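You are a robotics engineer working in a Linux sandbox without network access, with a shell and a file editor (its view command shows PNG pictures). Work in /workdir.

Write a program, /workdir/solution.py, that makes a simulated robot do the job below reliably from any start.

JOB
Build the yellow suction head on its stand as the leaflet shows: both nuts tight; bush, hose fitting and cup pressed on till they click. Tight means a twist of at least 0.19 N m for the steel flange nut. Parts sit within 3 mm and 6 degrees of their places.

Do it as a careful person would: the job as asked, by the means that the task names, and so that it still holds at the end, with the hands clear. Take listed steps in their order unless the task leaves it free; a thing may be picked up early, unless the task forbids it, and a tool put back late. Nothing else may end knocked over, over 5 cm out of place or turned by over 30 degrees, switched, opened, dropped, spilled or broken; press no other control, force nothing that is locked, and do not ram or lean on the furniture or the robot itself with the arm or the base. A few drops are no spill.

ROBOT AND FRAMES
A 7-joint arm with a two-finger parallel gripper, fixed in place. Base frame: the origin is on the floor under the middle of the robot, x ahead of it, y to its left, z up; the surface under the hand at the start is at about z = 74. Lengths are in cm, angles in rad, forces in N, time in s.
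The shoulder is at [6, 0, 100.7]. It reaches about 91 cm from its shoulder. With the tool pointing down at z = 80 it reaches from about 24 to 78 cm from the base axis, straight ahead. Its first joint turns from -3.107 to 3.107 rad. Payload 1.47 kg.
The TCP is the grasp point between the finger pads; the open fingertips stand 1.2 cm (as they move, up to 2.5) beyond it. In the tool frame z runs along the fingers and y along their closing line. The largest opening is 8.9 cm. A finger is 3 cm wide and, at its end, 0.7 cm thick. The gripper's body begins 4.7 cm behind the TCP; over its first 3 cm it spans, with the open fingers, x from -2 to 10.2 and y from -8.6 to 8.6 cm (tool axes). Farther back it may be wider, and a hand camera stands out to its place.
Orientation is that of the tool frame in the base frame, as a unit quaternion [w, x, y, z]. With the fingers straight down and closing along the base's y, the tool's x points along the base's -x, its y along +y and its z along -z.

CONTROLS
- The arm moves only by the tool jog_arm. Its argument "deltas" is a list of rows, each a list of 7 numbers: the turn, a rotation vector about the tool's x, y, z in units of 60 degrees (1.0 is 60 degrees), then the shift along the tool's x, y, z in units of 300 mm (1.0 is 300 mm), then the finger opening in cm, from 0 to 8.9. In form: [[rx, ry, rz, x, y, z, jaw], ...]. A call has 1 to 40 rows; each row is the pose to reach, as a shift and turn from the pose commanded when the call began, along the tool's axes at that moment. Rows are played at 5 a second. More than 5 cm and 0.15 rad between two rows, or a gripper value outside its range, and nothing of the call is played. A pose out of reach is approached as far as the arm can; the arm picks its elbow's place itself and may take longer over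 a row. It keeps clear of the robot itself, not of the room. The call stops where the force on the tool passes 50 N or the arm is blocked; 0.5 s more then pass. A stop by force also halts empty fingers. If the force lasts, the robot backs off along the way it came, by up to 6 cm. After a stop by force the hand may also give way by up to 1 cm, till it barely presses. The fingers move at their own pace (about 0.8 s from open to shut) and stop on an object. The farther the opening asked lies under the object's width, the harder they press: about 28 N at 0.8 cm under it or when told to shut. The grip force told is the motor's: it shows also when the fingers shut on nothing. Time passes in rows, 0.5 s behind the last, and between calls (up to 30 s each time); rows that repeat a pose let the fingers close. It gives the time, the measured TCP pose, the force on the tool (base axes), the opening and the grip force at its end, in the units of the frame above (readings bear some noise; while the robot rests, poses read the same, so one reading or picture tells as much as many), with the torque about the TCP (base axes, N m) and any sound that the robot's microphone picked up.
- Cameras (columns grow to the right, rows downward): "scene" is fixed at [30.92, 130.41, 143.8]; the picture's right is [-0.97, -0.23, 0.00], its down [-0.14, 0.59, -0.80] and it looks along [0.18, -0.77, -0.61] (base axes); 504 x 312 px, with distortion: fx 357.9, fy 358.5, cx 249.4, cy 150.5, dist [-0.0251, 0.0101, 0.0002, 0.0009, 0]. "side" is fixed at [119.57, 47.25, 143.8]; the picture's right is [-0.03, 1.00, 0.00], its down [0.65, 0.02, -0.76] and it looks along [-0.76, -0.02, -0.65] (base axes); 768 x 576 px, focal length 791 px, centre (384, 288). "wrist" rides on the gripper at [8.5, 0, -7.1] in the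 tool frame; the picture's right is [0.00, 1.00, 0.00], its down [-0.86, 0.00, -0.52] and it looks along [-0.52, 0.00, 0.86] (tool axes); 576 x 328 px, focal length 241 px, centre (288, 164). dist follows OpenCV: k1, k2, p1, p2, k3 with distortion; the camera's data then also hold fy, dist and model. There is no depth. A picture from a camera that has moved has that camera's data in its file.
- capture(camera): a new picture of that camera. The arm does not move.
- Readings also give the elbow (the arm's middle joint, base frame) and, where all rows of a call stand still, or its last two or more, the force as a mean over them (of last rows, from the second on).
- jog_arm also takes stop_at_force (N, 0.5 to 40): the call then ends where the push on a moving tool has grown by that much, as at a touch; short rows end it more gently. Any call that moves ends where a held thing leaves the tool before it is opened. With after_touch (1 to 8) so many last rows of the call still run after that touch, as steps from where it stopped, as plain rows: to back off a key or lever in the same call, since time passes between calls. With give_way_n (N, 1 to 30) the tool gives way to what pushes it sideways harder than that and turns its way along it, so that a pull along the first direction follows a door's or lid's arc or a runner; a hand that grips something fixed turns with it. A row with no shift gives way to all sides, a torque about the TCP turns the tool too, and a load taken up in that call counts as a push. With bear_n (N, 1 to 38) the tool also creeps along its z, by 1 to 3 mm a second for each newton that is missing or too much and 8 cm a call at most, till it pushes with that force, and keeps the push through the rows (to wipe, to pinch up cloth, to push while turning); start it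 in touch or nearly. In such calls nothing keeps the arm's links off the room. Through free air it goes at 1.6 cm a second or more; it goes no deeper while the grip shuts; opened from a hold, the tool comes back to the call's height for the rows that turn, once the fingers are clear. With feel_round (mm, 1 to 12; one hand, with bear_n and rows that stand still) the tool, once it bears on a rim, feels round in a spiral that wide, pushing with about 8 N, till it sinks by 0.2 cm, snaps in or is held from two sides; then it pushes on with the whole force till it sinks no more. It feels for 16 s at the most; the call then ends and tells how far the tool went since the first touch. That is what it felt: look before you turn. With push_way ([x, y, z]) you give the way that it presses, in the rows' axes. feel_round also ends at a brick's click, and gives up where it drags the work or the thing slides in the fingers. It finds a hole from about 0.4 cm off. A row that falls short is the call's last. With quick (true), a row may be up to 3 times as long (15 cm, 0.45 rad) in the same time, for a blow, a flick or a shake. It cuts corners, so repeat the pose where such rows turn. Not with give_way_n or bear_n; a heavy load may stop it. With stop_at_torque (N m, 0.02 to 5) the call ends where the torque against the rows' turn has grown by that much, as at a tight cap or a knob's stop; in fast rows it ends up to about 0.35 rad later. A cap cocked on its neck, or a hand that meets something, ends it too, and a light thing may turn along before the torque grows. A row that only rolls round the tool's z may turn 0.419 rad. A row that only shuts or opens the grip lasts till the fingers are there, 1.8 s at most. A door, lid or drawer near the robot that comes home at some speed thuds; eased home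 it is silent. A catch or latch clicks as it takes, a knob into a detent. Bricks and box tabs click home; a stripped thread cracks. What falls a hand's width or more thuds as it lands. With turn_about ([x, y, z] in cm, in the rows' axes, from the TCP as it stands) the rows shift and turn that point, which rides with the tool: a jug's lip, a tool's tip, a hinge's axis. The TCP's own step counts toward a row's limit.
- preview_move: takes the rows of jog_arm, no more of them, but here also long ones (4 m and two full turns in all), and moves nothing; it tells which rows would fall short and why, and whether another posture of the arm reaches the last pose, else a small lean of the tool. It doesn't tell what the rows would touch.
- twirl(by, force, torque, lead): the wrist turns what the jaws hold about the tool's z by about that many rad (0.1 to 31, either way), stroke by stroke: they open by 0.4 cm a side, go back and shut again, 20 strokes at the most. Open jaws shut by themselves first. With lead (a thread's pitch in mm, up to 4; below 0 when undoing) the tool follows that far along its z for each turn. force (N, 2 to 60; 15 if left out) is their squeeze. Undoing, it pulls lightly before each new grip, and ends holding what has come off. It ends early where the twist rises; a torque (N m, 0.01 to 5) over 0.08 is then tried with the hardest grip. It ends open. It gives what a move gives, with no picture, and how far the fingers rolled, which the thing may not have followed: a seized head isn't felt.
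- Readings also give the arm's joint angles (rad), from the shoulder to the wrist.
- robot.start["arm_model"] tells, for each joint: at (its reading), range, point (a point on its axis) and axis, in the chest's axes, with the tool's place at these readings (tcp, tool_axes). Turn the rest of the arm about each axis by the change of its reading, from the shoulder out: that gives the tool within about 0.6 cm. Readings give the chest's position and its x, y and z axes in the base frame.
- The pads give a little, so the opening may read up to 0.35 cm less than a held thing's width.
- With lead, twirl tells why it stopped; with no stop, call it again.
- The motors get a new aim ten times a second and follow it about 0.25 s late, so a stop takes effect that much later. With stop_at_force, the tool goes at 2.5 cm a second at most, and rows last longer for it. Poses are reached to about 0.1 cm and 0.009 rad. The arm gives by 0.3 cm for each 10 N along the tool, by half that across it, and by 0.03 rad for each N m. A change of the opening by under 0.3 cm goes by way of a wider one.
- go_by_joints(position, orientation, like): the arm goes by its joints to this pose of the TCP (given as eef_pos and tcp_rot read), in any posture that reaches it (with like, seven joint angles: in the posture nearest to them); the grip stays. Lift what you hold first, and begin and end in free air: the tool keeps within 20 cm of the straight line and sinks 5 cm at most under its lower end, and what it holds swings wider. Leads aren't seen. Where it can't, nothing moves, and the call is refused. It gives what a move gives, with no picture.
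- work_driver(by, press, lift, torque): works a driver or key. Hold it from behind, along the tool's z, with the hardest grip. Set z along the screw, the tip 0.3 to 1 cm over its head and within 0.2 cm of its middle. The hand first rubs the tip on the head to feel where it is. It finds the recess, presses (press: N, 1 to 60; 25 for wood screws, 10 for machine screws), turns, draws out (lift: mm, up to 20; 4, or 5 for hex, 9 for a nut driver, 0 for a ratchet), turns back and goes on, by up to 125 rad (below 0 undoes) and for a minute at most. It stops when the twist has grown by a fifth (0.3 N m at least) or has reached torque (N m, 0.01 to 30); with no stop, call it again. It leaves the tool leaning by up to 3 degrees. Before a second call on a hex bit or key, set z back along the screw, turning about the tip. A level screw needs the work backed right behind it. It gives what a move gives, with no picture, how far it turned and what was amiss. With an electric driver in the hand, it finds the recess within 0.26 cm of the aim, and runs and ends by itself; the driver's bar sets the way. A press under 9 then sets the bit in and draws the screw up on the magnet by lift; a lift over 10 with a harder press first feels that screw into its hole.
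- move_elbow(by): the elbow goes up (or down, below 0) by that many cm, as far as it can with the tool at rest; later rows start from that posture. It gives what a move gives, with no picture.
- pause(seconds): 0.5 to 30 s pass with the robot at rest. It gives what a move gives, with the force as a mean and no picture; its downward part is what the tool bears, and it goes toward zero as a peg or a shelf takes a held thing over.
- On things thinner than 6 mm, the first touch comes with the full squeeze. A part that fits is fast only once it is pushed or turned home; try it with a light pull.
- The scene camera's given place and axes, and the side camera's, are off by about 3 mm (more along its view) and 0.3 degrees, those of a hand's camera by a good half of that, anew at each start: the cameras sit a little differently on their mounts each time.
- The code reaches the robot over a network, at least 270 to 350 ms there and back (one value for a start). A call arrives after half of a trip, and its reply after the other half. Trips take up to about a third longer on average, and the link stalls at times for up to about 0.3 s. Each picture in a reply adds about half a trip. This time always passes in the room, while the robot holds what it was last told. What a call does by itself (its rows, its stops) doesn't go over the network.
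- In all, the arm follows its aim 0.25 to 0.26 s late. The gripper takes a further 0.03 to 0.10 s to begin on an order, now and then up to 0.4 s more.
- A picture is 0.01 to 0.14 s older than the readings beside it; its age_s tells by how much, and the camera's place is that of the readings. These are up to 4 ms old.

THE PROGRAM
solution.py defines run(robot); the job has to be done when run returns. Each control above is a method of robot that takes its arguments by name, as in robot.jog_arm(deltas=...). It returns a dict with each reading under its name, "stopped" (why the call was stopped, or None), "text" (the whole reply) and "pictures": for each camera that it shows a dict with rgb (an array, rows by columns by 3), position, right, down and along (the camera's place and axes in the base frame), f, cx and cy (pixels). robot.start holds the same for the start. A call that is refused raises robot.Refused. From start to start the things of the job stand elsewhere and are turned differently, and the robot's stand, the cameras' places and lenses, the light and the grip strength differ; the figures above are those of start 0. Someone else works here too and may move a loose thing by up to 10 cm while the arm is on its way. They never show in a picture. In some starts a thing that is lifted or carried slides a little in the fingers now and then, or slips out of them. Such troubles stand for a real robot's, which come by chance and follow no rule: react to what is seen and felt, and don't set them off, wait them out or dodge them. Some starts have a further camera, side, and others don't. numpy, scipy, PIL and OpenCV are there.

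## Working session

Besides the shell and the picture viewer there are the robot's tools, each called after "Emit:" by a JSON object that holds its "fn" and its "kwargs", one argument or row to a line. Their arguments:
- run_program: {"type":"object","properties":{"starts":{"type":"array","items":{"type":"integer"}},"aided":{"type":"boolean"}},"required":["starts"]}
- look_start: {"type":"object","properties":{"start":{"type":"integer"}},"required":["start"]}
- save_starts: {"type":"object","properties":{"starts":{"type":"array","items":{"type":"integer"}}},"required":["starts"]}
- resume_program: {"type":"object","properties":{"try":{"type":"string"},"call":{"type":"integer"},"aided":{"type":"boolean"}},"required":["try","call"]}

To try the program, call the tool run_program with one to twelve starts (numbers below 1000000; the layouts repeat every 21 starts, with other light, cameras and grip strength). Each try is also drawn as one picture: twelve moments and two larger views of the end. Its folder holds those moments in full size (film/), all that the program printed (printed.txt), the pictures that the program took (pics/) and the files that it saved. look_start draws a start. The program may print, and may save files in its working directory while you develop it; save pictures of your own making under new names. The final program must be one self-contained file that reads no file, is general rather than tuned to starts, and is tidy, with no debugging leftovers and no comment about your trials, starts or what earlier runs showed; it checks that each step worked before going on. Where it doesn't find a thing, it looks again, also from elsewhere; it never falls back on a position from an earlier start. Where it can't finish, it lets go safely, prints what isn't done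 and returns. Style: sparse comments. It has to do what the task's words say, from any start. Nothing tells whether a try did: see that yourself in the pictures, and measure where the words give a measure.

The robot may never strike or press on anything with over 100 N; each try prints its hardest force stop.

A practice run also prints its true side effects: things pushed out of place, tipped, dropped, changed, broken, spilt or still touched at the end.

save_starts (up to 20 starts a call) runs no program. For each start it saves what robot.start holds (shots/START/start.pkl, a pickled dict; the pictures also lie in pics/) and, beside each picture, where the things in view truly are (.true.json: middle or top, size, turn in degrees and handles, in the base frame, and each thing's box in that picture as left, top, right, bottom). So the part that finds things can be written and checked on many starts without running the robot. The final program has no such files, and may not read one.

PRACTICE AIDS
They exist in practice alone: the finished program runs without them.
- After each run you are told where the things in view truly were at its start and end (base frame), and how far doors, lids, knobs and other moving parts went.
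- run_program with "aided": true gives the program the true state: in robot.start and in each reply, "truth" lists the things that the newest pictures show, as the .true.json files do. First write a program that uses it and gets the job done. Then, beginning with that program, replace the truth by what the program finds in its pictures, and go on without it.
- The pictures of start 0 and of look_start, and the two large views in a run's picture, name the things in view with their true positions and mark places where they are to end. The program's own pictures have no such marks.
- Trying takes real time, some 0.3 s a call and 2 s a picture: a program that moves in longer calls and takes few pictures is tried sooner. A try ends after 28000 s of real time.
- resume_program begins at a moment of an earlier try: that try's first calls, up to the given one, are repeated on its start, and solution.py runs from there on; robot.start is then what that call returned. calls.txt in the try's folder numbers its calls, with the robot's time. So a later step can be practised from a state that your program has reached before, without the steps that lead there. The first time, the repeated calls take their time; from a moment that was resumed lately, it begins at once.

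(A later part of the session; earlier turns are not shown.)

View /workdir/runs/014_start7/film.png

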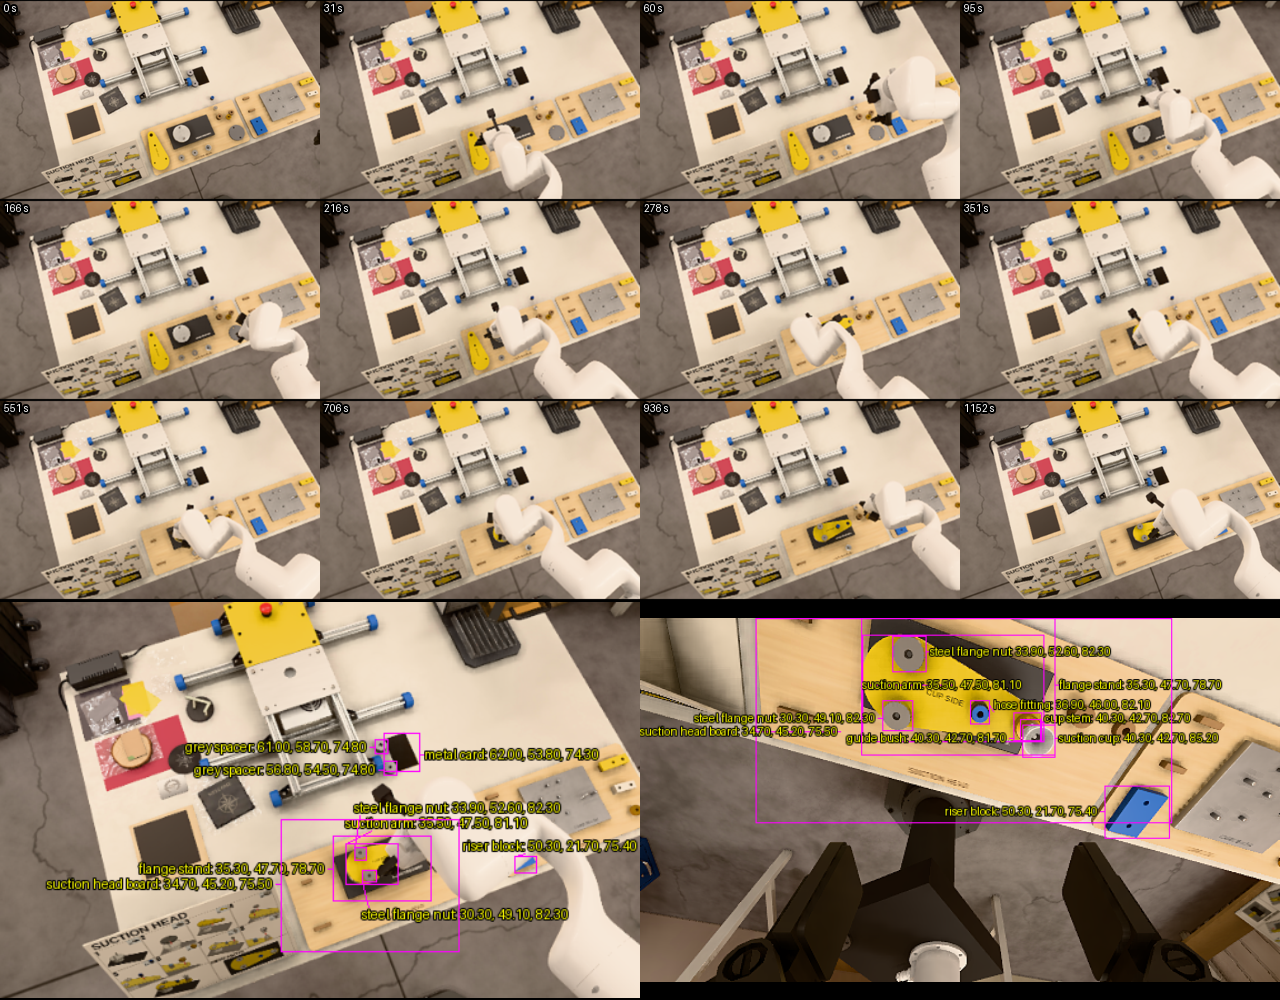

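```bash
cd /workdir && cat mk.sh && wc -l src/*.py dev/*.py && cat src/a_geom.py src/b_view.py
```

```text
cd /workdir; if [ "$1" = final ]; then cat src/*.py > solution.py; else cat src/*.py dev/trace.py > solution.py; fi; python3 -m py_compile solution.py
   156 src/a_geom.py
   133 src/b_view.py
   427 src/c_find.py
   139 src/d_hand.py
   173 src/e_plan.py
   435 src/f_job.py
    74 dev/base.py
    31 dev/crop.py
    43 dev/dims.py
     9 dev/ed.py
    13 dev/ev1.py
    13 dev/ev2.py
    16 dev/ev3.py
    20 dev/pdims.py
    23 dev/pl.py
    17 dev/t1.py
    33 dev/t2.py
    28 dev/t3.py
    26 dev/t4.py
    13 dev/t5.py
    54 dev/t6.py
    34 dev/t7.py
    40 dev/t8.py
    39 dev/t9.py
    64 dev/trace.py
    33 dev/vis.py
  2086 total
"""Builds the yellow suction head on its stand. Lengths are in cm, forces in N."""
import cv2
import numpy as np
from scipy.spatial.transform import Rotation

UP = np.array([0.0, 0.0, 1.0])


class Trouble(Exception):
    pass


def unit(v):
    v = np.asarray(v, float)
    return v / np.maximum(np.linalg.norm(v, axis=-1, keepdims=True), 1e-9)


def turn(vector):
    return Rotation.from_rotvec(vector).as_matrix()


def turn_of(matrix):
    return Rotation.from_matrix(matrix).as_rotvec()


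def yawed(angle):
    c, s = np.cos(angle), np.sin(angle)
    return np.array([[c, -s, 0], [s, c, 0], [0, 0, 1.0]])


def wrap(angle, period=2 * np.pi):
    return (angle + period / 2) % period - period / 2


def heading(v):
    return np.arctan2(v[1], v[0])


def apart(a, b):
    return np.hypot(a[0] - b[0], a[1] - b[1])


def between(a, b):
    return np.arccos(np.clip(np.dot(a, b), -1, 1))


def tilted(yaw, tilt):
    """A frame whose z leans by tilt toward yaw."""
    return yawed(yaw) @ turn([0, tilt, 0])


def pointing(yaw, pitch=0.0):
    """Tool down, its camera toward yaw; a positive pitch lifts the camera."""
    return yawed(yaw) @ np.diag([1.0, -1.0, -1.0]) @ turn([0, pitch, 0])


def ring(radius, z=0.0, spacing=0.1):
    a = np.linspace(0, 2 * np.pi, max(12, int(2 * np.pi * radius / spacing)), endpoint=False)
    c, s = np.cos(a), np.sin(a)
    return np.c_[radius * c, radius * s, np.full(len(a), z)], np.c_[-s, c, 0 * a]


class Turned:
    """A round part, given by the (radius, z) outline of its half section."""

    def __init__(self, section, spacing=0.1):
        self.section = np.array(section, float)
        self.spacing = spacing
        self.radius = self.section[:, 0].max()
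        self.low, self.high = self.section[:, 1].min(), self.section[:, 1].max()
        cells = np.round((self.section - [0, self.low]) * 100).astype(np.int32) + [0, 5]
        solid = cv2.fillPoly(np.zeros(cells.max(0)[::-1] + 6, np.uint8), [cells], 1)
        self.solid = cv2.erode(solid, np.ones((3, 3), np.uint8)) > 0
        self.skin = np.vstack([ring(r, z, 1.0)[0] for r, z in self.section])
        self.outlines = {}

    def contains(self, points):
        r = np.minimum(np.hypot(points[..., 0], points[..., 1]) * 100, self.solid.shape[1] - 1)
        z = np.clip((points[..., 2] - self.low) * 100 + 5.5, 0, self.solid.shape[0] - 1)
        return self.solid[z.astype(int), r.astype(int)]

    def outline_at(self, degrees):
        eye = tilted(0, np.radians(degrees))[:, 2]
        pieces = [ring(r, z, self.spacing) for r, z in self.section if r > 0]
        for (r0, z0), (r1, z1) in zip(self.section, self.section[1:]):
            if z1 - z0 < 0.15 or abs((r1 - r0) * eye[2]) >= (z1 - z0) * eye[0]:
                continue
            graze = np.arccos((r1 - r0) * eye[2] / ((z1 - z0) * eye[0]))
            count = max(2, int((z1 - z0) / self.spacing))
            share = (np.arange(count)[:, None] + 0.5) / count
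            for a in (graze, -graze):
                p0, p1 = yawed(a) @ [r0, 0, z0], yawed(a) @ [r1, 0, z1]
                pieces.append((p0 + share * (p1 - p0), np.tile(unit(p1 - p0), (count, 1))))
        points, tangents = (np.vstack(x) for x in zip(*pieces))
        rays = points[:, None] + np.arange(0.04, 2 * self.radius + 2, 0.04)[:, None] * eye
        seen = ~self.contains(rays).any(1)
        return points[seen], tangents[seen]

    def outline(self, eye):
        """The edge points and their tangents that show from eye, in the part's frame."""
        degrees = 3 * round(np.degrees(between(unit(eye), UP)) / 3)
        if degrees not in self.outlines:
            self.outlines[degrees] = self.outline_at(degrees)
        spin = yawed(heading(eye)).T
        return tuple(x @ spin for x in self.outlines[degrees])

    def drop(self, axis):
        """How far the lowest point lies under the origin."""
        return np.max(self.section[:, 0] * np.hypot(*axis[:2]) - self.section[:, 1] * axis[2])


class Plate:
    """A flat part whose top is at z = 0: the hull of some circles, with holes."""

    def __init__(self, circles, thickness, holes=(), spacing=0.25):
        self.spacing, self.thickness = spacing, thickness
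        cloud = np.vstack([ring(r, 0, 0.02)[0][:, :2] + (x, y) for x, y, r in circles])
        hull = cloud[cv2.convexHull(cloud.astype(np.float32), returnPoints=False)[:, 0]]
        hull = np.vstack([hull, hull[:1]])
        way = np.r_[0, np.cumsum(np.linalg.norm(np.diff(hull, axis=0), axis=1))]
        at = np.arange(0, way[-1], spacing)
        self.rim = np.c_[np.interp(at, way, hull[:, 0]), np.interp(at, way, hull[:, 1]), 0 * at]
        self.along = unit(np.roll(self.rim, -1, 0) - np.roll(self.rim, 1, 0))
        self.skin = self.rim[::4] - thickness * UP
        self.holes = [(ring(r)[0] + (x, y, 0), ring(r)[1]) for x, y, r in holes]

    def outline(self, eye):
        facing = np.sum((eye - self.rim) * np.cross(self.along, UP), axis=1) > 0
        pieces = [(self.rim - np.outer(facing * self.thickness, UP), self.along), *self.holes]
        return tuple(np.vstack(x) for x in zip(*pieces))


def oblong(x0, x1, y0, y1, radius):
    return [(x, y, radius) for x in (x0 + radius, x1 - radius) for y in (y0 + radius, y1 - radius)]


def fingertip(opening):
    """How far the fingertips stand beyond the TCP."""
    return np.sqrt(5.47 ** 2 - (opening / 2 - 0.9) ** 2) - 2.94


def finger_boxes(opening):
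    y, z = opening / 2, fingertip(opening)
    one = [((-1.5, 1.5), (y, y + 0.7), (z - 3.8, z)),
           ((-1.0, 1.0), (y + 0.4, y + 1.35), (z - 4.0, z - 0.6)),
           ((-1.5, 1.5), (y - 0.1, y + 2.0), (z - 5.4, z - 3.7)),
           ((-1.5, 1.5), (y + 0.5, y + 3.3), (z - 7.0, z - 4.9)),
           ((-0.7, 0.7), (y + 2.0, y + 4.6), (z - 8.5, z - 5.8))]
    return one + [(xs, (-ys[1], -ys[0]), zs) for xs, ys, zs in one]


def box_points(box, spacing):
    axes = [np.linspace(a, b, int((b - a) / spacing) + 2) for a, b in box]
    return np.stack(np.meshgrid(*axes), -1).reshape(-1, 3)


LENS_AT = np.array([8.5, 0.0, -7.1])
LENS_AXES = np.array([[0, 1, 0], [-0.8558, 0, -0.5174], [-0.5174, 0, 0.8558]]).T


class View:
    """A picture of the hand camera. mount corrects the camera's place and turn."""

    def __init__(self, picture, opening, mount):
        self.given = (np.array(picture["position"], float),
                      np.array([picture[k] for k in ("right", "down", "along")], float).T)
        self.f = picture["f"]
        self.middle = np.array([picture["cx"], picture["cy"]]) - 0.5
        self.remount(mount)
        self.rgb = np.asarray(picture["rgb"], np.float32)
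        self.free = np.ones(self.rgb.shape[:2], np.uint8)
        for box in finger_boxes(opening):
            seen = (box_points(box, 9) - LENS_AT) @ LENS_AXES
            corners = np.round(self.middle + self.f * seen[:, :2] / seen[:, 2:]).astype(np.int32)
            cv2.fillConvexPoly(self.free, cv2.convexHull(corners), 0)
        self.free = cv2.erode(self.free, np.ones((11, 11), np.uint8), borderValue=0)
        pixels = self.rgb[self.free > 0][::7]
        level = np.percentile(pixels.mean(1), 75)
        bright = pixels[pixels.mean(1) >= level]
        self.white = np.maximum(np.median(bright[bright[:, 2] >= np.median(bright[:, 2])], axis=0), 60)
        smooth = cv2.GaussianBlur(self.rgb * (200 / max(level, 60)), (0, 0), 0.6)
        self.gx = cv2.Scharr(smooth, -1, 1, 0, scale=1 / 32)
        self.gy = cv2.Scharr(smooth, -1, 0, 1, scale=1 / 32)
        xx, yy, xy = (self.gx ** 2).mean(2), (self.gy ** 2).mean(2), (self.gx * self.gy).mean(2)
        norm = self.free / (xx + yy + 0.4 * cv2.GaussianBlur(xx + yy, (0, 0), 1.5) + 4.0 ** 2)
        self.edges = np.dstack([(xx - yy) * norm, 2 * xy * norm]).astype(np.float32)

    def remount(self, mount):
        place, axes = self.given
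        self.eye, self.axes = place + axes @ mount[:3], axes @ turn(mount[3:6])

    def project(self, points):
        seen = (points - self.eye) @ self.axes
        return self.middle + self.f * seen[..., :2] / np.maximum(seen[..., 2:], 0.5)

    def read(self, image, pixels):
        pixels = np.asarray(pixels, np.float32)
        flat = pixels.reshape(-1, pixels.shape[-2] if pixels.ndim > 1 else 1, 2)
        values = cv2.remap(image, flat, None, cv2.INTER_LINEAR)
        return values.reshape(pixels.shape[:-1] + image.shape[2:])

    def shows(self, points):
        return self.read(self.free, self.project(points)) > 0

    def trace(self, shape, axes, origin):
        """A shape's outline: its own points, their pixels, normals and lengths in pixels."""
        points, tangents = shape.outline(np.linalg.solve(axes, self.eye - origin))
        pixels = self.project(points @ axes.T + origin)
        step = self.project((points + 0.01 * tangents) @ axes.T + origin) - pixels
        return points, pixels, unit(step[:, ::-1] * [1, -1]), 10 * np.hypot(*step.T)

    def nearest_edges(self, pixels, normals, reach):
        """Along each normal: the offset of the best edge, its weight and its bright side."""
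        steps = np.arange(-reach - 0.5, reach + 0.6, 0.5)
        probes = pixels[:, None] + steps[:, None] * normals[:, None]
        gx, gy = self.read(self.gx, probes), self.read(self.gy, probes)
        nx, ny = normals.T[:, :, None, None]
        across, along = gx * nx + gy * ny, gx * ny - gy * nx
        size = np.sqrt((across ** 2).mean(2))
        peak = (size[:, 1:-1] >= size[:, :-2]) & (size[:, 1:-1] > size[:, 2:])
        merit = peak * np.sqrt(size[:, 1:-1]) * np.exp(-0.7 * (steps[1:-1] / reach) ** 2)
        rows, best = np.arange(len(pixels)), merit.argmax(1) + 1
        a, b, c = (size[rows, best + k] for k in (-1, 0, 1))
        offset = steps[best] + np.clip(0.25 * (a - c) / np.minimum(a - 2 * b + c, -1e-6), -0.5, 0.5)
        weight = b ** 2 / (b ** 2 + 4 * (along[rows, best] ** 2).mean(1) + 8.0 ** 2)
        weight *= peak.any(1) * self.read(self.free, pixels)
        return offset, weight, np.sign(across[rows, best].sum(1))


def doubled(normals):
    nx, ny = normals.T
    return np.c_[nx * nx - ny * ny, 2 * nx * ny]


def support(views, bodies):
    """The share of the bodies' outlines that lies on edges in the pictures."""
    found = total = 1e-6
    for view in views:
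        for body in bodies:
            _, pixels, normals, lengths = view.trace(*body)
            found += lengths @ np.sum(view.read(view.edges, pixels) * doubled(normals), axis=1)
            total += lengths @ view.read(view.free, pixels)
    return found / total


def refine(views, build, start, spread, reaches=(3, 2, 1.5, 1.5), remount=False):
    """Moves the bodies of build(x) onto the edges; with remount, x ends with the camera's mount."""
    x, spread = np.array(start, float), np.array(spread, float)
    for reach in reaches:
        terms = []
        for view in views:
            if remount:
                view.remount(x[-6:])
            for index, body in enumerate(build(x)):
                points, pixels, normals, _ = view.trace(*body)
                offset, weight, bright = view.nearest_edges(pixels, normals, reach)
                good = weight > 0.1
                terms.append((view, index, points[good], normals[good],
                              (np.sum(pixels * normals, axis=1) + offset)[good],
                              weight[good], bright[good]))
        weights = np.concatenate([t[5] for t in terms])
        bright = np.concatenate([t[6] for t in terms])

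        def misfit(values):
            bodies = build(values)
            if remount:
                for each in views:
                    each.remount(values[-6:])
            return np.concatenate([
                np.sum(v.project(p @ bodies[i][1].T + bodies[i][2]) * n, axis=1) - aim
                for v, i, p, n, aim, _, _ in terms])

        errors = misfit(x)
        # The last column is the bloom that shifts every edge toward its dark side.
        slopes = np.column_stack([(misfit(x + d) - errors) * 100 for d in np.diag(spread / 100)]
                                 + [0.3 * bright])
        prior = np.r_[(x - start) / spread, 0]
        step = np.zeros(len(prior))
        for _ in range(6):
            w = weights / (1 + ((errors + slopes @ step) / (0.3 * reach)) ** 2) ** 2
            step = -np.linalg.solve(slopes.T @ (slopes * w[:, None]) + np.eye(len(step)),
                                    slopes.T @ (w * errors) + prior)
        x = x + step[:-1] * spread
    if remount:
        for view in views:
            view.remount(x[-6:])
    return x
```

```bash
cd /workdir && cat src/c_find.py
```

```text
def stepped(bore, *steps):
    z = -sum(height for _, height in steps) / 2
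    section = [(bore, z)]
    for radius, height in steps:
        section += [(radius, z), (radius, z + height)]
        z += height
    return section + [(bore, z)]


class Kind:
    """A part: its shape, the tilts at which it rests, and the stretch of its axis that is gripped.

    same: the turns about its axis that leave it the same. across: those at which it can be gripped.
    """

    def __init__(self, name, shape, width, grip, rests=(0,), colour="grey", same=range(0, 360, 15),
                 across=(0,)):
        self.name, self.shape, self.width, self.grip, self.colour = name, shape, width, grip, colour
        self.rests, self.same, self.across = np.radians(rests), np.radians(same), np.radians(across)
        self.flat = isinstance(shape, Plate)


# The stand's frame: origin on the board under the flange's middle, x the way the head points.
STUDS = ((0.0, -2.5), (0.0, 2.5))
FITTING_HOLE, BUSH_HOLE = (6.8, 0.0), (11.5, 0.0)
TABLE, BASE_TOP, FLANGE_TOP, DISC_TOP, ARM_TOP, STUD_TOP = -0.8, 1.2, 5.0, 5.8, 6.8, 7.8
HOLDERS = ((18.8, 1.8, 1.2, 2.2), (24.8, 1.8, 1.1, 1.2))

DISC = Kind("flange disc", Plate([(0, 0, 3.39)], 0.78, [(*xy, 0.32) for xy in STUDS], 0.15),
            6.8, (-0.8, 0), same=(0, 180), across=range(0, 360, 15))
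ARM = Kind("suction arm", Plate([(0, 0, 3.7), (*BUSH_HOLE, 1.6)], 0.95, [(*xy, 0.32) for xy in STUDS]
                                + [(*FITTING_HOLE, 0.41), (*BUSH_HOLE, 0.71)]),
           7.4, (-1.0, 0), same=(0,), across=(0, -8, 8, 172, 180, 188))
NUT = Kind("flange nut", Turned(stepped(0.3, (0.75, 0.5), (1.17, 0.9))),
           2.35, (-0.2, 0.7), (0, 52, 90, 180))
FITTING = Kind("hose fitting", Turned(stepped(0, (0.39, 0.9), (0.8, 1.6), (0.69, 0.4))[:-1]
                                      + [(0.3, 1.45), (0.3, 0.3), (0, 0.3)]),
               1.6, (-0.55, 1.05), (0, 90, 180), "blue")
BUSH = Kind("guide bush", Turned(stepped(0.42, (0.68, 0.9), (1.1, 1.1))),
            2.25, (-0.1, 1.0), (0, 65, 90, 180), "brass")
STEM = Kind("cup stem", Turned(stepped(0, (0.39, 2.1), (0.86, 1.5), (0.28, 0.7))),
            1.75, (-0.05, 1.45), (0, 79, 90))
CUP = Kind("suction cup", Turned([(0.3, -1.1), (0.78, -1.1), (0.78, -0.2), (1.08, 0.05), (0.7, 0.3),
                                  (1.24, 1.08), (0.3, 0.2)]), 2.5, (0.4, 1.4), (0, 78, 180))

BASE = Plate(oblong(-4.97, 13.97, -4.77, 4.77, 0.1), 1.1)
BOARD = Plate(oblong(-16.2, 27.8, -12.2, 7.8, 1.4), 0.7, spacing=0.8)
FLANGE = Turned(stepped(0, (3.57, 0.9)), 0.15)
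STUD = Turned(stepped(0, (0.3, 2.8)))
STAND = ([(BASE, (0, 0, 1.15)), (FLANGE, (0, 0, 4.5)), (BOARD, (0, 0, -0.05))]
         + [(STUD, (*xy, 6.4)) for xy in STUDS]
         + [(Turned(stepped(0.45, (r, h))), (x, y, h / 2)) for x, y, r, h in HOLDERS])
WORK_AREA = (-19.0, 34.0, -13.4, 22.0)


def block(x0, x1, y0, y1, top, foot=-9.0):
    return [(x0 + x1) / 2, (y0 + y1) / 2, (x1 - x0) / 2, (y1 - y0) / 2, 0, foot, top]


def post(x, y, radius, top, foot=-9.0):
    return [x, y, 0, 0, radius, foot, top]


SURFACES = [block(-80, 90, -13.6, 90, TABLE), block(-16.2, 27.8, -12.2, 7.8, 0),
            block(29.3, 75, -12.2, 7.8, 0), block(-5, 14, -4.8, 4.8, BASE_TOP),
            post(0, 0, 3.6, FLANGE_TOP, 4.0)]
RAILS = [block(-13.4, -11, 1.6, 2.4, 0.8), block(-14.2, -10.2, -8.4, -7.6, 0.8)]
LEAFLET = [block(-60, -18, -11.5 + 0.575 * (top - 0.6), 11, top) for top in np.arange(0, 23, 2.0)]
NEIGHBOURS = [block(-14, 14, 19.3, 70, 6.6), block(-30, 40, 36, 90, 14), block(13, 23, 18.4, 30, 0.9),
              block(31, 37.5, -12, 7, 1.6), block(37.5, 75, -12, 7, 5)]
OBSTACLES = ([post(0, 0, 2.5, 4.0)] + [post(*xy, 0.3, STUD_TOP, 4.0) for xy in STUDS]
             + [post(*holder) for holder in HOLDERS] + RAILS + LEAFLET + NEIGHBOURS)


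def distances(solids, points):
    """From each point to each solid; below zero inside."""
    x, y, half_x, half_y, radius, foot, top = np.array(solids, np.float32).T
    points = np.asarray(points, np.float32)
    dx, dy = abs(points[..., :1] - x) - half_x, abs(points[..., 1:2] - y) - half_y
    flat = np.sqrt(np.maximum(dx, 0) ** 2 + np.maximum(dy, 0) ** 2)
    flat += np.minimum(np.maximum(dx, dy), 0) - radius
    tall = np.maximum(foot - points[..., 2:], points[..., 2:] - top)
    outside = np.sqrt(np.maximum(flat, 0) ** 2 + np.maximum(tall, 0) ** 2)
    return outside + np.minimum(np.maximum(flat, tall), 0)


def distance_to(solids, points):
    return distances(solids, points).min(-1)


class Part:
    """Where a thing is, and how well the pictures bear that out."""

    def __init__(self, kind, axes, origin, merit=0.0):
        self.kind, self.axes, self.origin, self.merit = kind, axes, np.array(origin, float), merit
        self.shape, self.axis = kind.shape, axes[:, 2]
        self.tilt = between(self.axis, UP)
        self.body = self.shape, self.axes, self.origin


class Bench:
    """The stand's frame and all that stands around it."""

    def __init__(self, yaw, origin):
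        self.yaw, self.axes, self.origin = yaw, yawed(yaw), np.array(origin, float)
        self.parts = []

    def world(self, *local):
        return self.origin + self.axes @ local

    def local(self, points):
        return (points - self.origin) @ self.axes

    def shifted(self, x):
        return Bench(self.yaw + x[3], self.origin + x[:3])

    def bodies(self):
        return [(shape, self.axes, self.world(*at)) for shape, at in STAND]

    def posts_of(self, part):
        at, axes = self.local(part.origin), self.axes.T @ part.axes
        if part.kind is DISC:
            return [post(*at[:2], 3.4, at[2], at[2] - 0.8)]
        if part.kind is ARM:
            return [post(*(at + axes[:, 0] * 11.5 * s)[:2], 3.7 - 2.1 * s, at[2], at[2] - 1.0)
                    for s in np.linspace(0, 1, 9)]
        shape = part.shape
        low, high = at[2] - shape.drop(part.axis), at[2] + shape.drop(-part.axis)
        return [post(*(at + axes[:, 2] * z)[:2], shape.radius, high, low)
                for z in (0.6 * shape.low, 0.6 * shape.high)]

    def surfaces(self):
        return SURFACES + [p for part in self.parts if part.kind.flat for p in self.posts_of(part)]

    def solids(self, but=()):
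        return SURFACES + OBSTACLES + [p for part in self.parts if part not in but
                                       for p in self.posts_of(part)]

    def gap_under(self, part):
        skin = self.local(part.shape.skin @ part.axes.T + part.origin)
        return float(distance_to(self.surfaces() + RAILS, skin).min())

    def plausible(self, part):
        """Near 1 for a part that rests on something, less for one that floats or is sunk in."""
        at = self.local(part.origin)
        if part.kind in (STEM, FITTING) and any(apart(at, holder) < 0.5 for holder in HOLDERS):
            return 1.0
        off = max(abs(self.gap_under(part)) - 0.15, 0)
        return (1 if part.tilt < 0.25 else 0.93) / (1 + (off / 0.4) ** 2)

    def grounded(self, part):
        """The part at the height of what it rests on, if that is about where it shows."""
        gap = self.gap_under(part)
        return Part(part.kind, part.axes, part.origin - (abs(gap) < 0.22) * gap * UP, part.merit)

    def near(self, point, within=2.0):
        return [part for part in self.parts if np.linalg.norm(part.origin - point) < within]

    def in_sight(self, eye, point, but=()):
        ray = point + np.arange(1.5, 16, 0.7)[:, None] * unit(eye - point)
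        solids = [s for s in self.solids(but) if s[4] != 0.3]
        return distance_to(solids, self.local(ray)).min() > 0.45

    def seeing(self, views, point, but=(), most=6):
        around = point + np.array([[0.6, 0.6, 0], [-0.6, 0.6, 0], [0.6, -0.6, 0], [-0.6, -0.6, 0]])
        good = [v for v in views if v.shows(around).all() and self.in_sight(v.eye, point, but)]
        return sorted(good, key=lambda v: np.linalg.norm(v.eye - point))[:most]


def plan_grid(x0, x1, y0, y1, z, step):
    x, y = np.meshgrid(np.arange(x0, x1, step), np.arange(y0, y1, step))
    return np.dstack([x, y, np.full(x.shape, z)])


def level_bodies(bodies, x):
    """The bodies, shifted by x[:3] and turned by x[3] about the first one's origin."""
    spin, pivot = yawed(x[3]), bodies[0][2]
    return [(shape, spin @ axes, pivot + x[:3] + spin @ (origin - pivot))
            for shape, axes, origin in bodies]


def find_stand(view, board_z):
    """Looks for the stand's dark base with the round flange on it."""
    step = 0.25
    grid = plan_grid(view.eye[0] - 50, view.eye[0] + 50, view.eye[1] - 50, view.eye[1] + 50,
                     board_z + 1, step)
    grey = np.log(view.read(view.rgb, view.project(grid)).mean(2) + 25)
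    grey = np.where(view.shows(grid), grey, np.median(grey[view.shows(grid)])).astype(np.float32)
    patch = plan_grid(-13, 13.1, -13, 13.1, 0, step)
    guesses = []
    for yaw in np.radians(np.arange(0, 180, 4)):
        x, y = abs(patch @ yawed(yaw)).transpose(2, 0, 1)[:2]
        inner = (x < 9.5) & (y < 4.8)
        outer = (x < 11) & (y < 6.3) & ~inner
        inner &= (x > 8) | (y > 3.3)
        contrast = cv2.filter2D(grey, -1, (outer / outer.sum() - inner / inner.sum()).astype(np.float32))
        for _ in range(3):
            _, best, _, cell = cv2.minMaxLoc(contrast)
            guesses.append((best, yaw, grid[cell[1], cell[0]]))
            cv2.circle(contrast, cell, 25, 0, -1)
    tried, found = [], []
    for _, yaw, middle in sorted(guesses, key=lambda g: -g[0]):
        if len(tried) < 6 and all(apart(middle, other) > 5 for other in tried):
            tried.append(middle)
            for way in (yaw, yaw + np.pi):
                guess = Bench(way, middle - yawed(way) @ [4.5, 0, 1])
                bench = guess.shifted(refine([view], lambda x: guess.shifted(x).bodies()[:3], np.zeros(4),
                                             [1, 1, 0.5, 0.05], (6, 4, 3, 2, 1.5)))
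                stand, board = support([view], bench.bodies()[:2]), support([view], bench.bodies()[2:3])
                found.append((min(stand, board + 0.1), bench))
    merit, bench = max(found, key=lambda f: f[0])
    return bench if merit > 0.33 and view.shows(bench.world(4.5, 0, 1)) else None


def calibrate(views, bench, mount):
    """Fits the stand, the flat parts and the camera's mount to all pictures at once."""
    groups = [bench.bodies()] + [[part.body] for part in bench.parts]

    def build(x):
        return [body for k, group in enumerate(groups) for body in level_bodies(group, x[4 * k:])]

    spread = [0.4, 0.4, 0.4, 0.02] * len(groups) + [0.2, 0.2, 0.4, 0.004, 0.004, 0.004]
    reaches = (3, 2, 1.5, 1.5) if bench.parts else (6, 5, 4, 3, 3, 2, 1.5)
    x = refine(views, build, np.r_[np.zeros(4 * len(groups)), mount], spread, reaches, True)
    fitted = bench.shifted(x)
    fitted.parts = [Part(part.kind, *body[1:], part.merit)
                    for part, body in zip(bench.parts, build(x)[len(STAND):])]
    return fitted, x[-6:]


def fit_plate(views, part, reaches=(4, 3, 2, 1.5, 1.5), rise=0.1, lean=0.004):
    def build(x):
        return [(part.shape, part.axes @ turn(x[3:]), part.origin + x[:3])]

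    body = build(refine(views, build, np.zeros(6), [0.5, 0.5, rise, lean, lean, 0.15], reaches))[0]
    return Part(part.kind, *body[1:], support(views, [body]))


def sweep(view, body, shifts, blur=1.2):
    """The edge support of a body at each of many shifts, and its outline's length."""
    if not hasattr(view, "soft"):
        view.soft = cv2.GaussianBlur(view.edges, (0, 0), blur)
    _, pixels, normals, lengths = view.trace(*body)
    moved = view.project(body[2] + shifts) - view.project(body[2])
    values = view.read(view.soft, pixels + moved[:, None]).reshape(len(shifts), -1)
    return values @ (doubled(normals) * lengths[:, None]).ravel(), lengths.sum()


def find_plate(views, bench, kind):
    """Searches the work area for the disc or the arm, lying flat."""
    step, found, plate = 0.25, [], kind.shape
    heights = (1.8, 1.0, 0.2) if kind is ARM else (0.8, 0.0, 1.8)
    yaws = np.radians(np.arange(0, 360, 3)) if kind is ARM else [0.0]
    for height in heights:
        grid = plan_grid(WORK_AREA[0], WORK_AREA[1], WORK_AREA[2], WORK_AREA[3], height, step)
        points = grid @ bench.axes.T + bench.origin
        shown = np.array([v.shows(points) for v in views])
        plans = sum(v.read(v.rgb, v.project(points)) * s[..., None] for v, s in zip(views, shown))
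        plan = cv2.GaussianBlur((plans / np.maximum(shown.sum(0), 1)[..., None]).astype(np.float32), (0, 0), 0.8)
        gx, gy = (cv2.Scharr(plan, -1, *d, scale=1 / 32) for d in ((1, 0), (0, 1)))
        xx, yy, xy = (gx ** 2).mean(2), (gy ** 2).mean(2), (gx * gy).mean(2)
        edges = np.dstack([xx - yy, 2 * xy]) / (xx + yy + 5.0 ** 2)[..., None]
        guesses = []
        for yaw in yaws:
            cells = np.round(plate.rim @ yawed(yaw).T / step).astype(int)
            half = abs(cells).max()
            mask = np.zeros((2 * half + 1, 2 * half + 1, 2), np.float32)
            mask[cells[:, 1] + half, cells[:, 0] + half] = -doubled((plate.along @ yawed(yaw).T)[:, :2])
            score = sum(cv2.filter2D(edges[..., k], -1, mask[..., k], borderType=0) for k in (0, 1))
            score[np.hypot(grid[..., 0], grid[..., 1]) < 6] = 0
            _, best, _, cell = cv2.minMaxLoc(score)
            guesses.append((best, yaw, points[cell[1], cell[0]]))
        _, yaw, at = max(guesses, key=lambda g: g[0])
        near = bench.seeing(views, at, bench.parts)
        if not near:
            continue
        part = fit_plate(near, Part(kind, yawed(bench.yaw + yaw), at), rise=0.3)
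        if kind is DISC:
            turns = [Part(DISC, yawed(a), part.origin) for a in np.radians(np.arange(0, 180, 3))]
            part = fit_plate(near, max(turns, key=lambda p: support(near, [p.body])), (2, 1.5, 1.5))
        found.append(part)
    best = max(found, key=lambda p: p.merit, default=None)
    return best if best and best.merit > 0.4 else None


def colours_at(views, part):
    """The shares of brass, blue and dark pixels on a part."""
    low, high = min(part.kind.grip[0], 0), part.shape.high if part.kind is FITTING else part.kind.grip[1]
    high = min(high, part.shape.high)
    cloud = np.vstack([ring(0.6 * part.shape.radius, z, 0.3)[0] for z in np.linspace(low, high, 5)])
    pixels = []
    for view in views:
        at = view.project(cloud @ part.axes.T + part.origin)
        pixels.append(view.read(view.rgb, at)[view.read(view.free, at) > 0] / view.white)
    red, _, blue = np.vstack(pixels + [np.ones((1, 3))]).T
    return (np.mean((blue < 0.33 * red) & (red > 0.25)), np.mean(blue > 1.5 * red + 0.08),
            np.mean(np.maximum(red, blue) < 0.33))


def rate(views, part):
    """How well the pictures bear a small part out."""
    brass, blue, dark = colours_at(views, part)
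    fits = {"brass": brass > 0.25, "blue": blue > 0.04 or (dark > 0.5 and part.tilt > 1),
            "grey": brass < 0.3 and blue < 0.08}[part.kind.colour]
    length = np.mean([v.trace(*part.body)[3].sum() * np.linalg.norm(v.eye - part.origin) / v.f
                      for v in views])
    return support(views, [part.body]) * (length / 15) ** 0.3 * (1 if fits else 0.4)


def fit_part(views, part, reaches=(3, 2, 1.5, 1.5), rise=0.15, lean=0.1):
    def build(x):
        return [(part.shape, part.axes @ turn([x[3], x[4], 0]), part.origin + x[:3])]

    body = build(refine(views, build, np.zeros(5), [0.3, 0.3, rise, lean, lean], reaches))[0]
    fitted = Part(part.kind, *body[1:])
    fitted.merit = rate(views, fitted)
    return fitted


def at_rest(part):
    """The part at the resting tilt that it is nearest to, if it is near one."""
    rest = min(part.kind.rests, key=lambda tilt: abs(tilt - part.tilt))
    if abs(rest - part.tilt) > (0.04 if part.kind.flat else 0.15 if np.sin(rest) < 0.1 else 0.07):
        return part
    level = turn(unit(np.cross(UP, part.axis)) * (rest - part.tilt))
    return Part(part.kind, level @ part.axes, part.origin, part.merit)


def fit_again(views, part):
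    if part.kind.flat:
        return at_rest(fit_plate(views, part, (3, 2, 1.5, 1.5), lean=0.03))
    part = at_rest(fit_part(views, part))
    return at_rest(fit_part(views, part, (2, 1.5), lean=0.005))


def fit_held(view, part, tool):
    """Follows a part that may have slid between the pads."""
    def build(x):
        return [(part.shape, turn(tool[:, 1] * x[2]) @ part.axes, part.origin + tool @ [x[0], 0, x[1]])]

    down = -UP @ tool
    starts = [np.zeros(3)] + [np.array([down[0] * far, down[2] * far, tip])
                              for far in (0, 0.3, 0.6) for tip in (-0.2, 0, 0.2) if far or tip]
    fits = [refine([view], build, start, [0.1, 0.15, 0.08], (4, 3, 2, 1.5, 1.5)) for start in starts]
    x = max(fits, key=lambda x: support([view], build(x)) - 0.05 * np.linalg.norm(x))
    return Part(part.kind, *build(x)[0][1:], support([view], build(x)))


def recognise(views, bench, spot, kinds, span=1.2):
    """The best pose of each kind of part resting near a spot, best first."""
    at, surfaces = bench.local(spot), bench.surfaces()
    blocking = surfaces + OBSTACLES
    feet = np.vstack([plan_grid(at[0] - span, at[0] + span, at[1] - span, at[1] + span, top, 0.15)
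                      .reshape(-1, 3) for top in sorted({round(s[6], 2) for s in surfaces})])
    feet = feet[(distance_to(surfaces, feet - 0.1 * UP) < 0.2) & (distance_to(blocking, feet + 0.6 * UP) > 0.3)]
    shifts = feet @ bench.axes.T + bench.origin - spot
    found = []
    for kind in kinds:
        guesses = [(9.0, Part(kind, np.eye(3), bench.world(x, y, h - kind.grip[0])))
                   for x, y, _, h in HOLDERS if kind in (STEM, FITTING) and apart(at, (x, y)) < 2 * span]
        for tilt in kind.rests if len(feet) else ():
            scores = []
            for yaw in np.radians(np.arange(0, 360, 15)) if np.sin(tilt) > 0.1 else [0]:
                axes = tilted(yaw, tilt)
                origin = spot + shifts.mean(0) + kind.shape.drop(axes[:, 2]) * UP
                sums = [sweep(v, (kind.shape, axes, origin), shifts - shifts.mean(0)) for v in views]
                score = sum(s for s, _ in sums) / sum(n for _, n in sums)
                scores.append((score.max(), Part(kind, axes, origin + shifts[score.argmax()] - shifts.mean(0))))
            guesses += sorted(scores, key=lambda g: -g[0])[:2]
        guesses = [g for _, g in sorted(guesses, key=lambda g: -g[0])[:4]]
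        if guesses:
            fitted = [fit_part(views, g) for g in guesses]
            for part in fitted:
                part.merit *= bench.plausible(part)
            found.append(max(fitted, key=lambda p: p.merit))
    return sorted(found, key=lambda p: -p.merit)


def likely_spots(views, bench, most=36):
    """Places where the pictures agree on edges that run all ways."""
    step, maps, grids = 0.25, [], []
    for height in (0.0, 0.8, 1.8):
        grid = plan_grid(*WORK_AREA[:2], WORK_AREA[2] - 0.5, WORK_AREA[3], height, step)
        points = grid @ bench.axes.T + bench.origin
        total, count = 0, 0
        for view in views:
            if not hasattr(view, "corners"):
                size = np.linalg.norm(view.edges, axis=2)
                blur = [cv2.GaussianBlur(x, (0, 0), 6) for x in (size ** 2, view.edges * size[..., None])]
                view.corners = blur[0] - np.linalg.norm(blur[1], axis=2)
            weight = view.shows(points) / np.linalg.norm(points - view.eye, axis=2) ** 4
            total = total + weight * np.sqrt(np.maximum(view.read(view.corners, view.project(points)), 0))
            count = count + weight
        maps.append(total / (count + 3e-7))
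        grids.append(points)
    score, level = np.max(maps, axis=0).astype(np.float32), np.argmax(maps, axis=0)
    spots = []
    while len(spots) < most:
        _, best, _, cell = cv2.minMaxLoc(score)
        if best < 0.16:
            break
        spots.append(grids[level[cell[1], cell[0]]][cell[1], cell[0]])
        cv2.circle(score, cell, 8, 0, -1)
    return spots


def possible_parts(views, bench, kinds):
    """All that might be a small part, the likeliest first."""
    options = []
    for spot in likely_spots(views, bench):
        near = bench.seeing(views, spot + 0.5 * UP, most=4)
        if len(near) >= 2:
            options += recognise(near, bench, spot, kinds)
    return sorted((p for p in options if p.merit > 0.17), key=lambda p: -p.merit)


def choose_parts(options, wanted, known):
    """One place for each wanted kind, as far as the options go."""
    wanted, chosen = list(wanted), []
    for part in options:
        if part.kind in wanted and all(np.linalg.norm(part.origin - other.origin) > 1.9
                                       for other in chosen + known):
            wanted.remove(part.kind)
            chosen.append(part)
    return chosen
```

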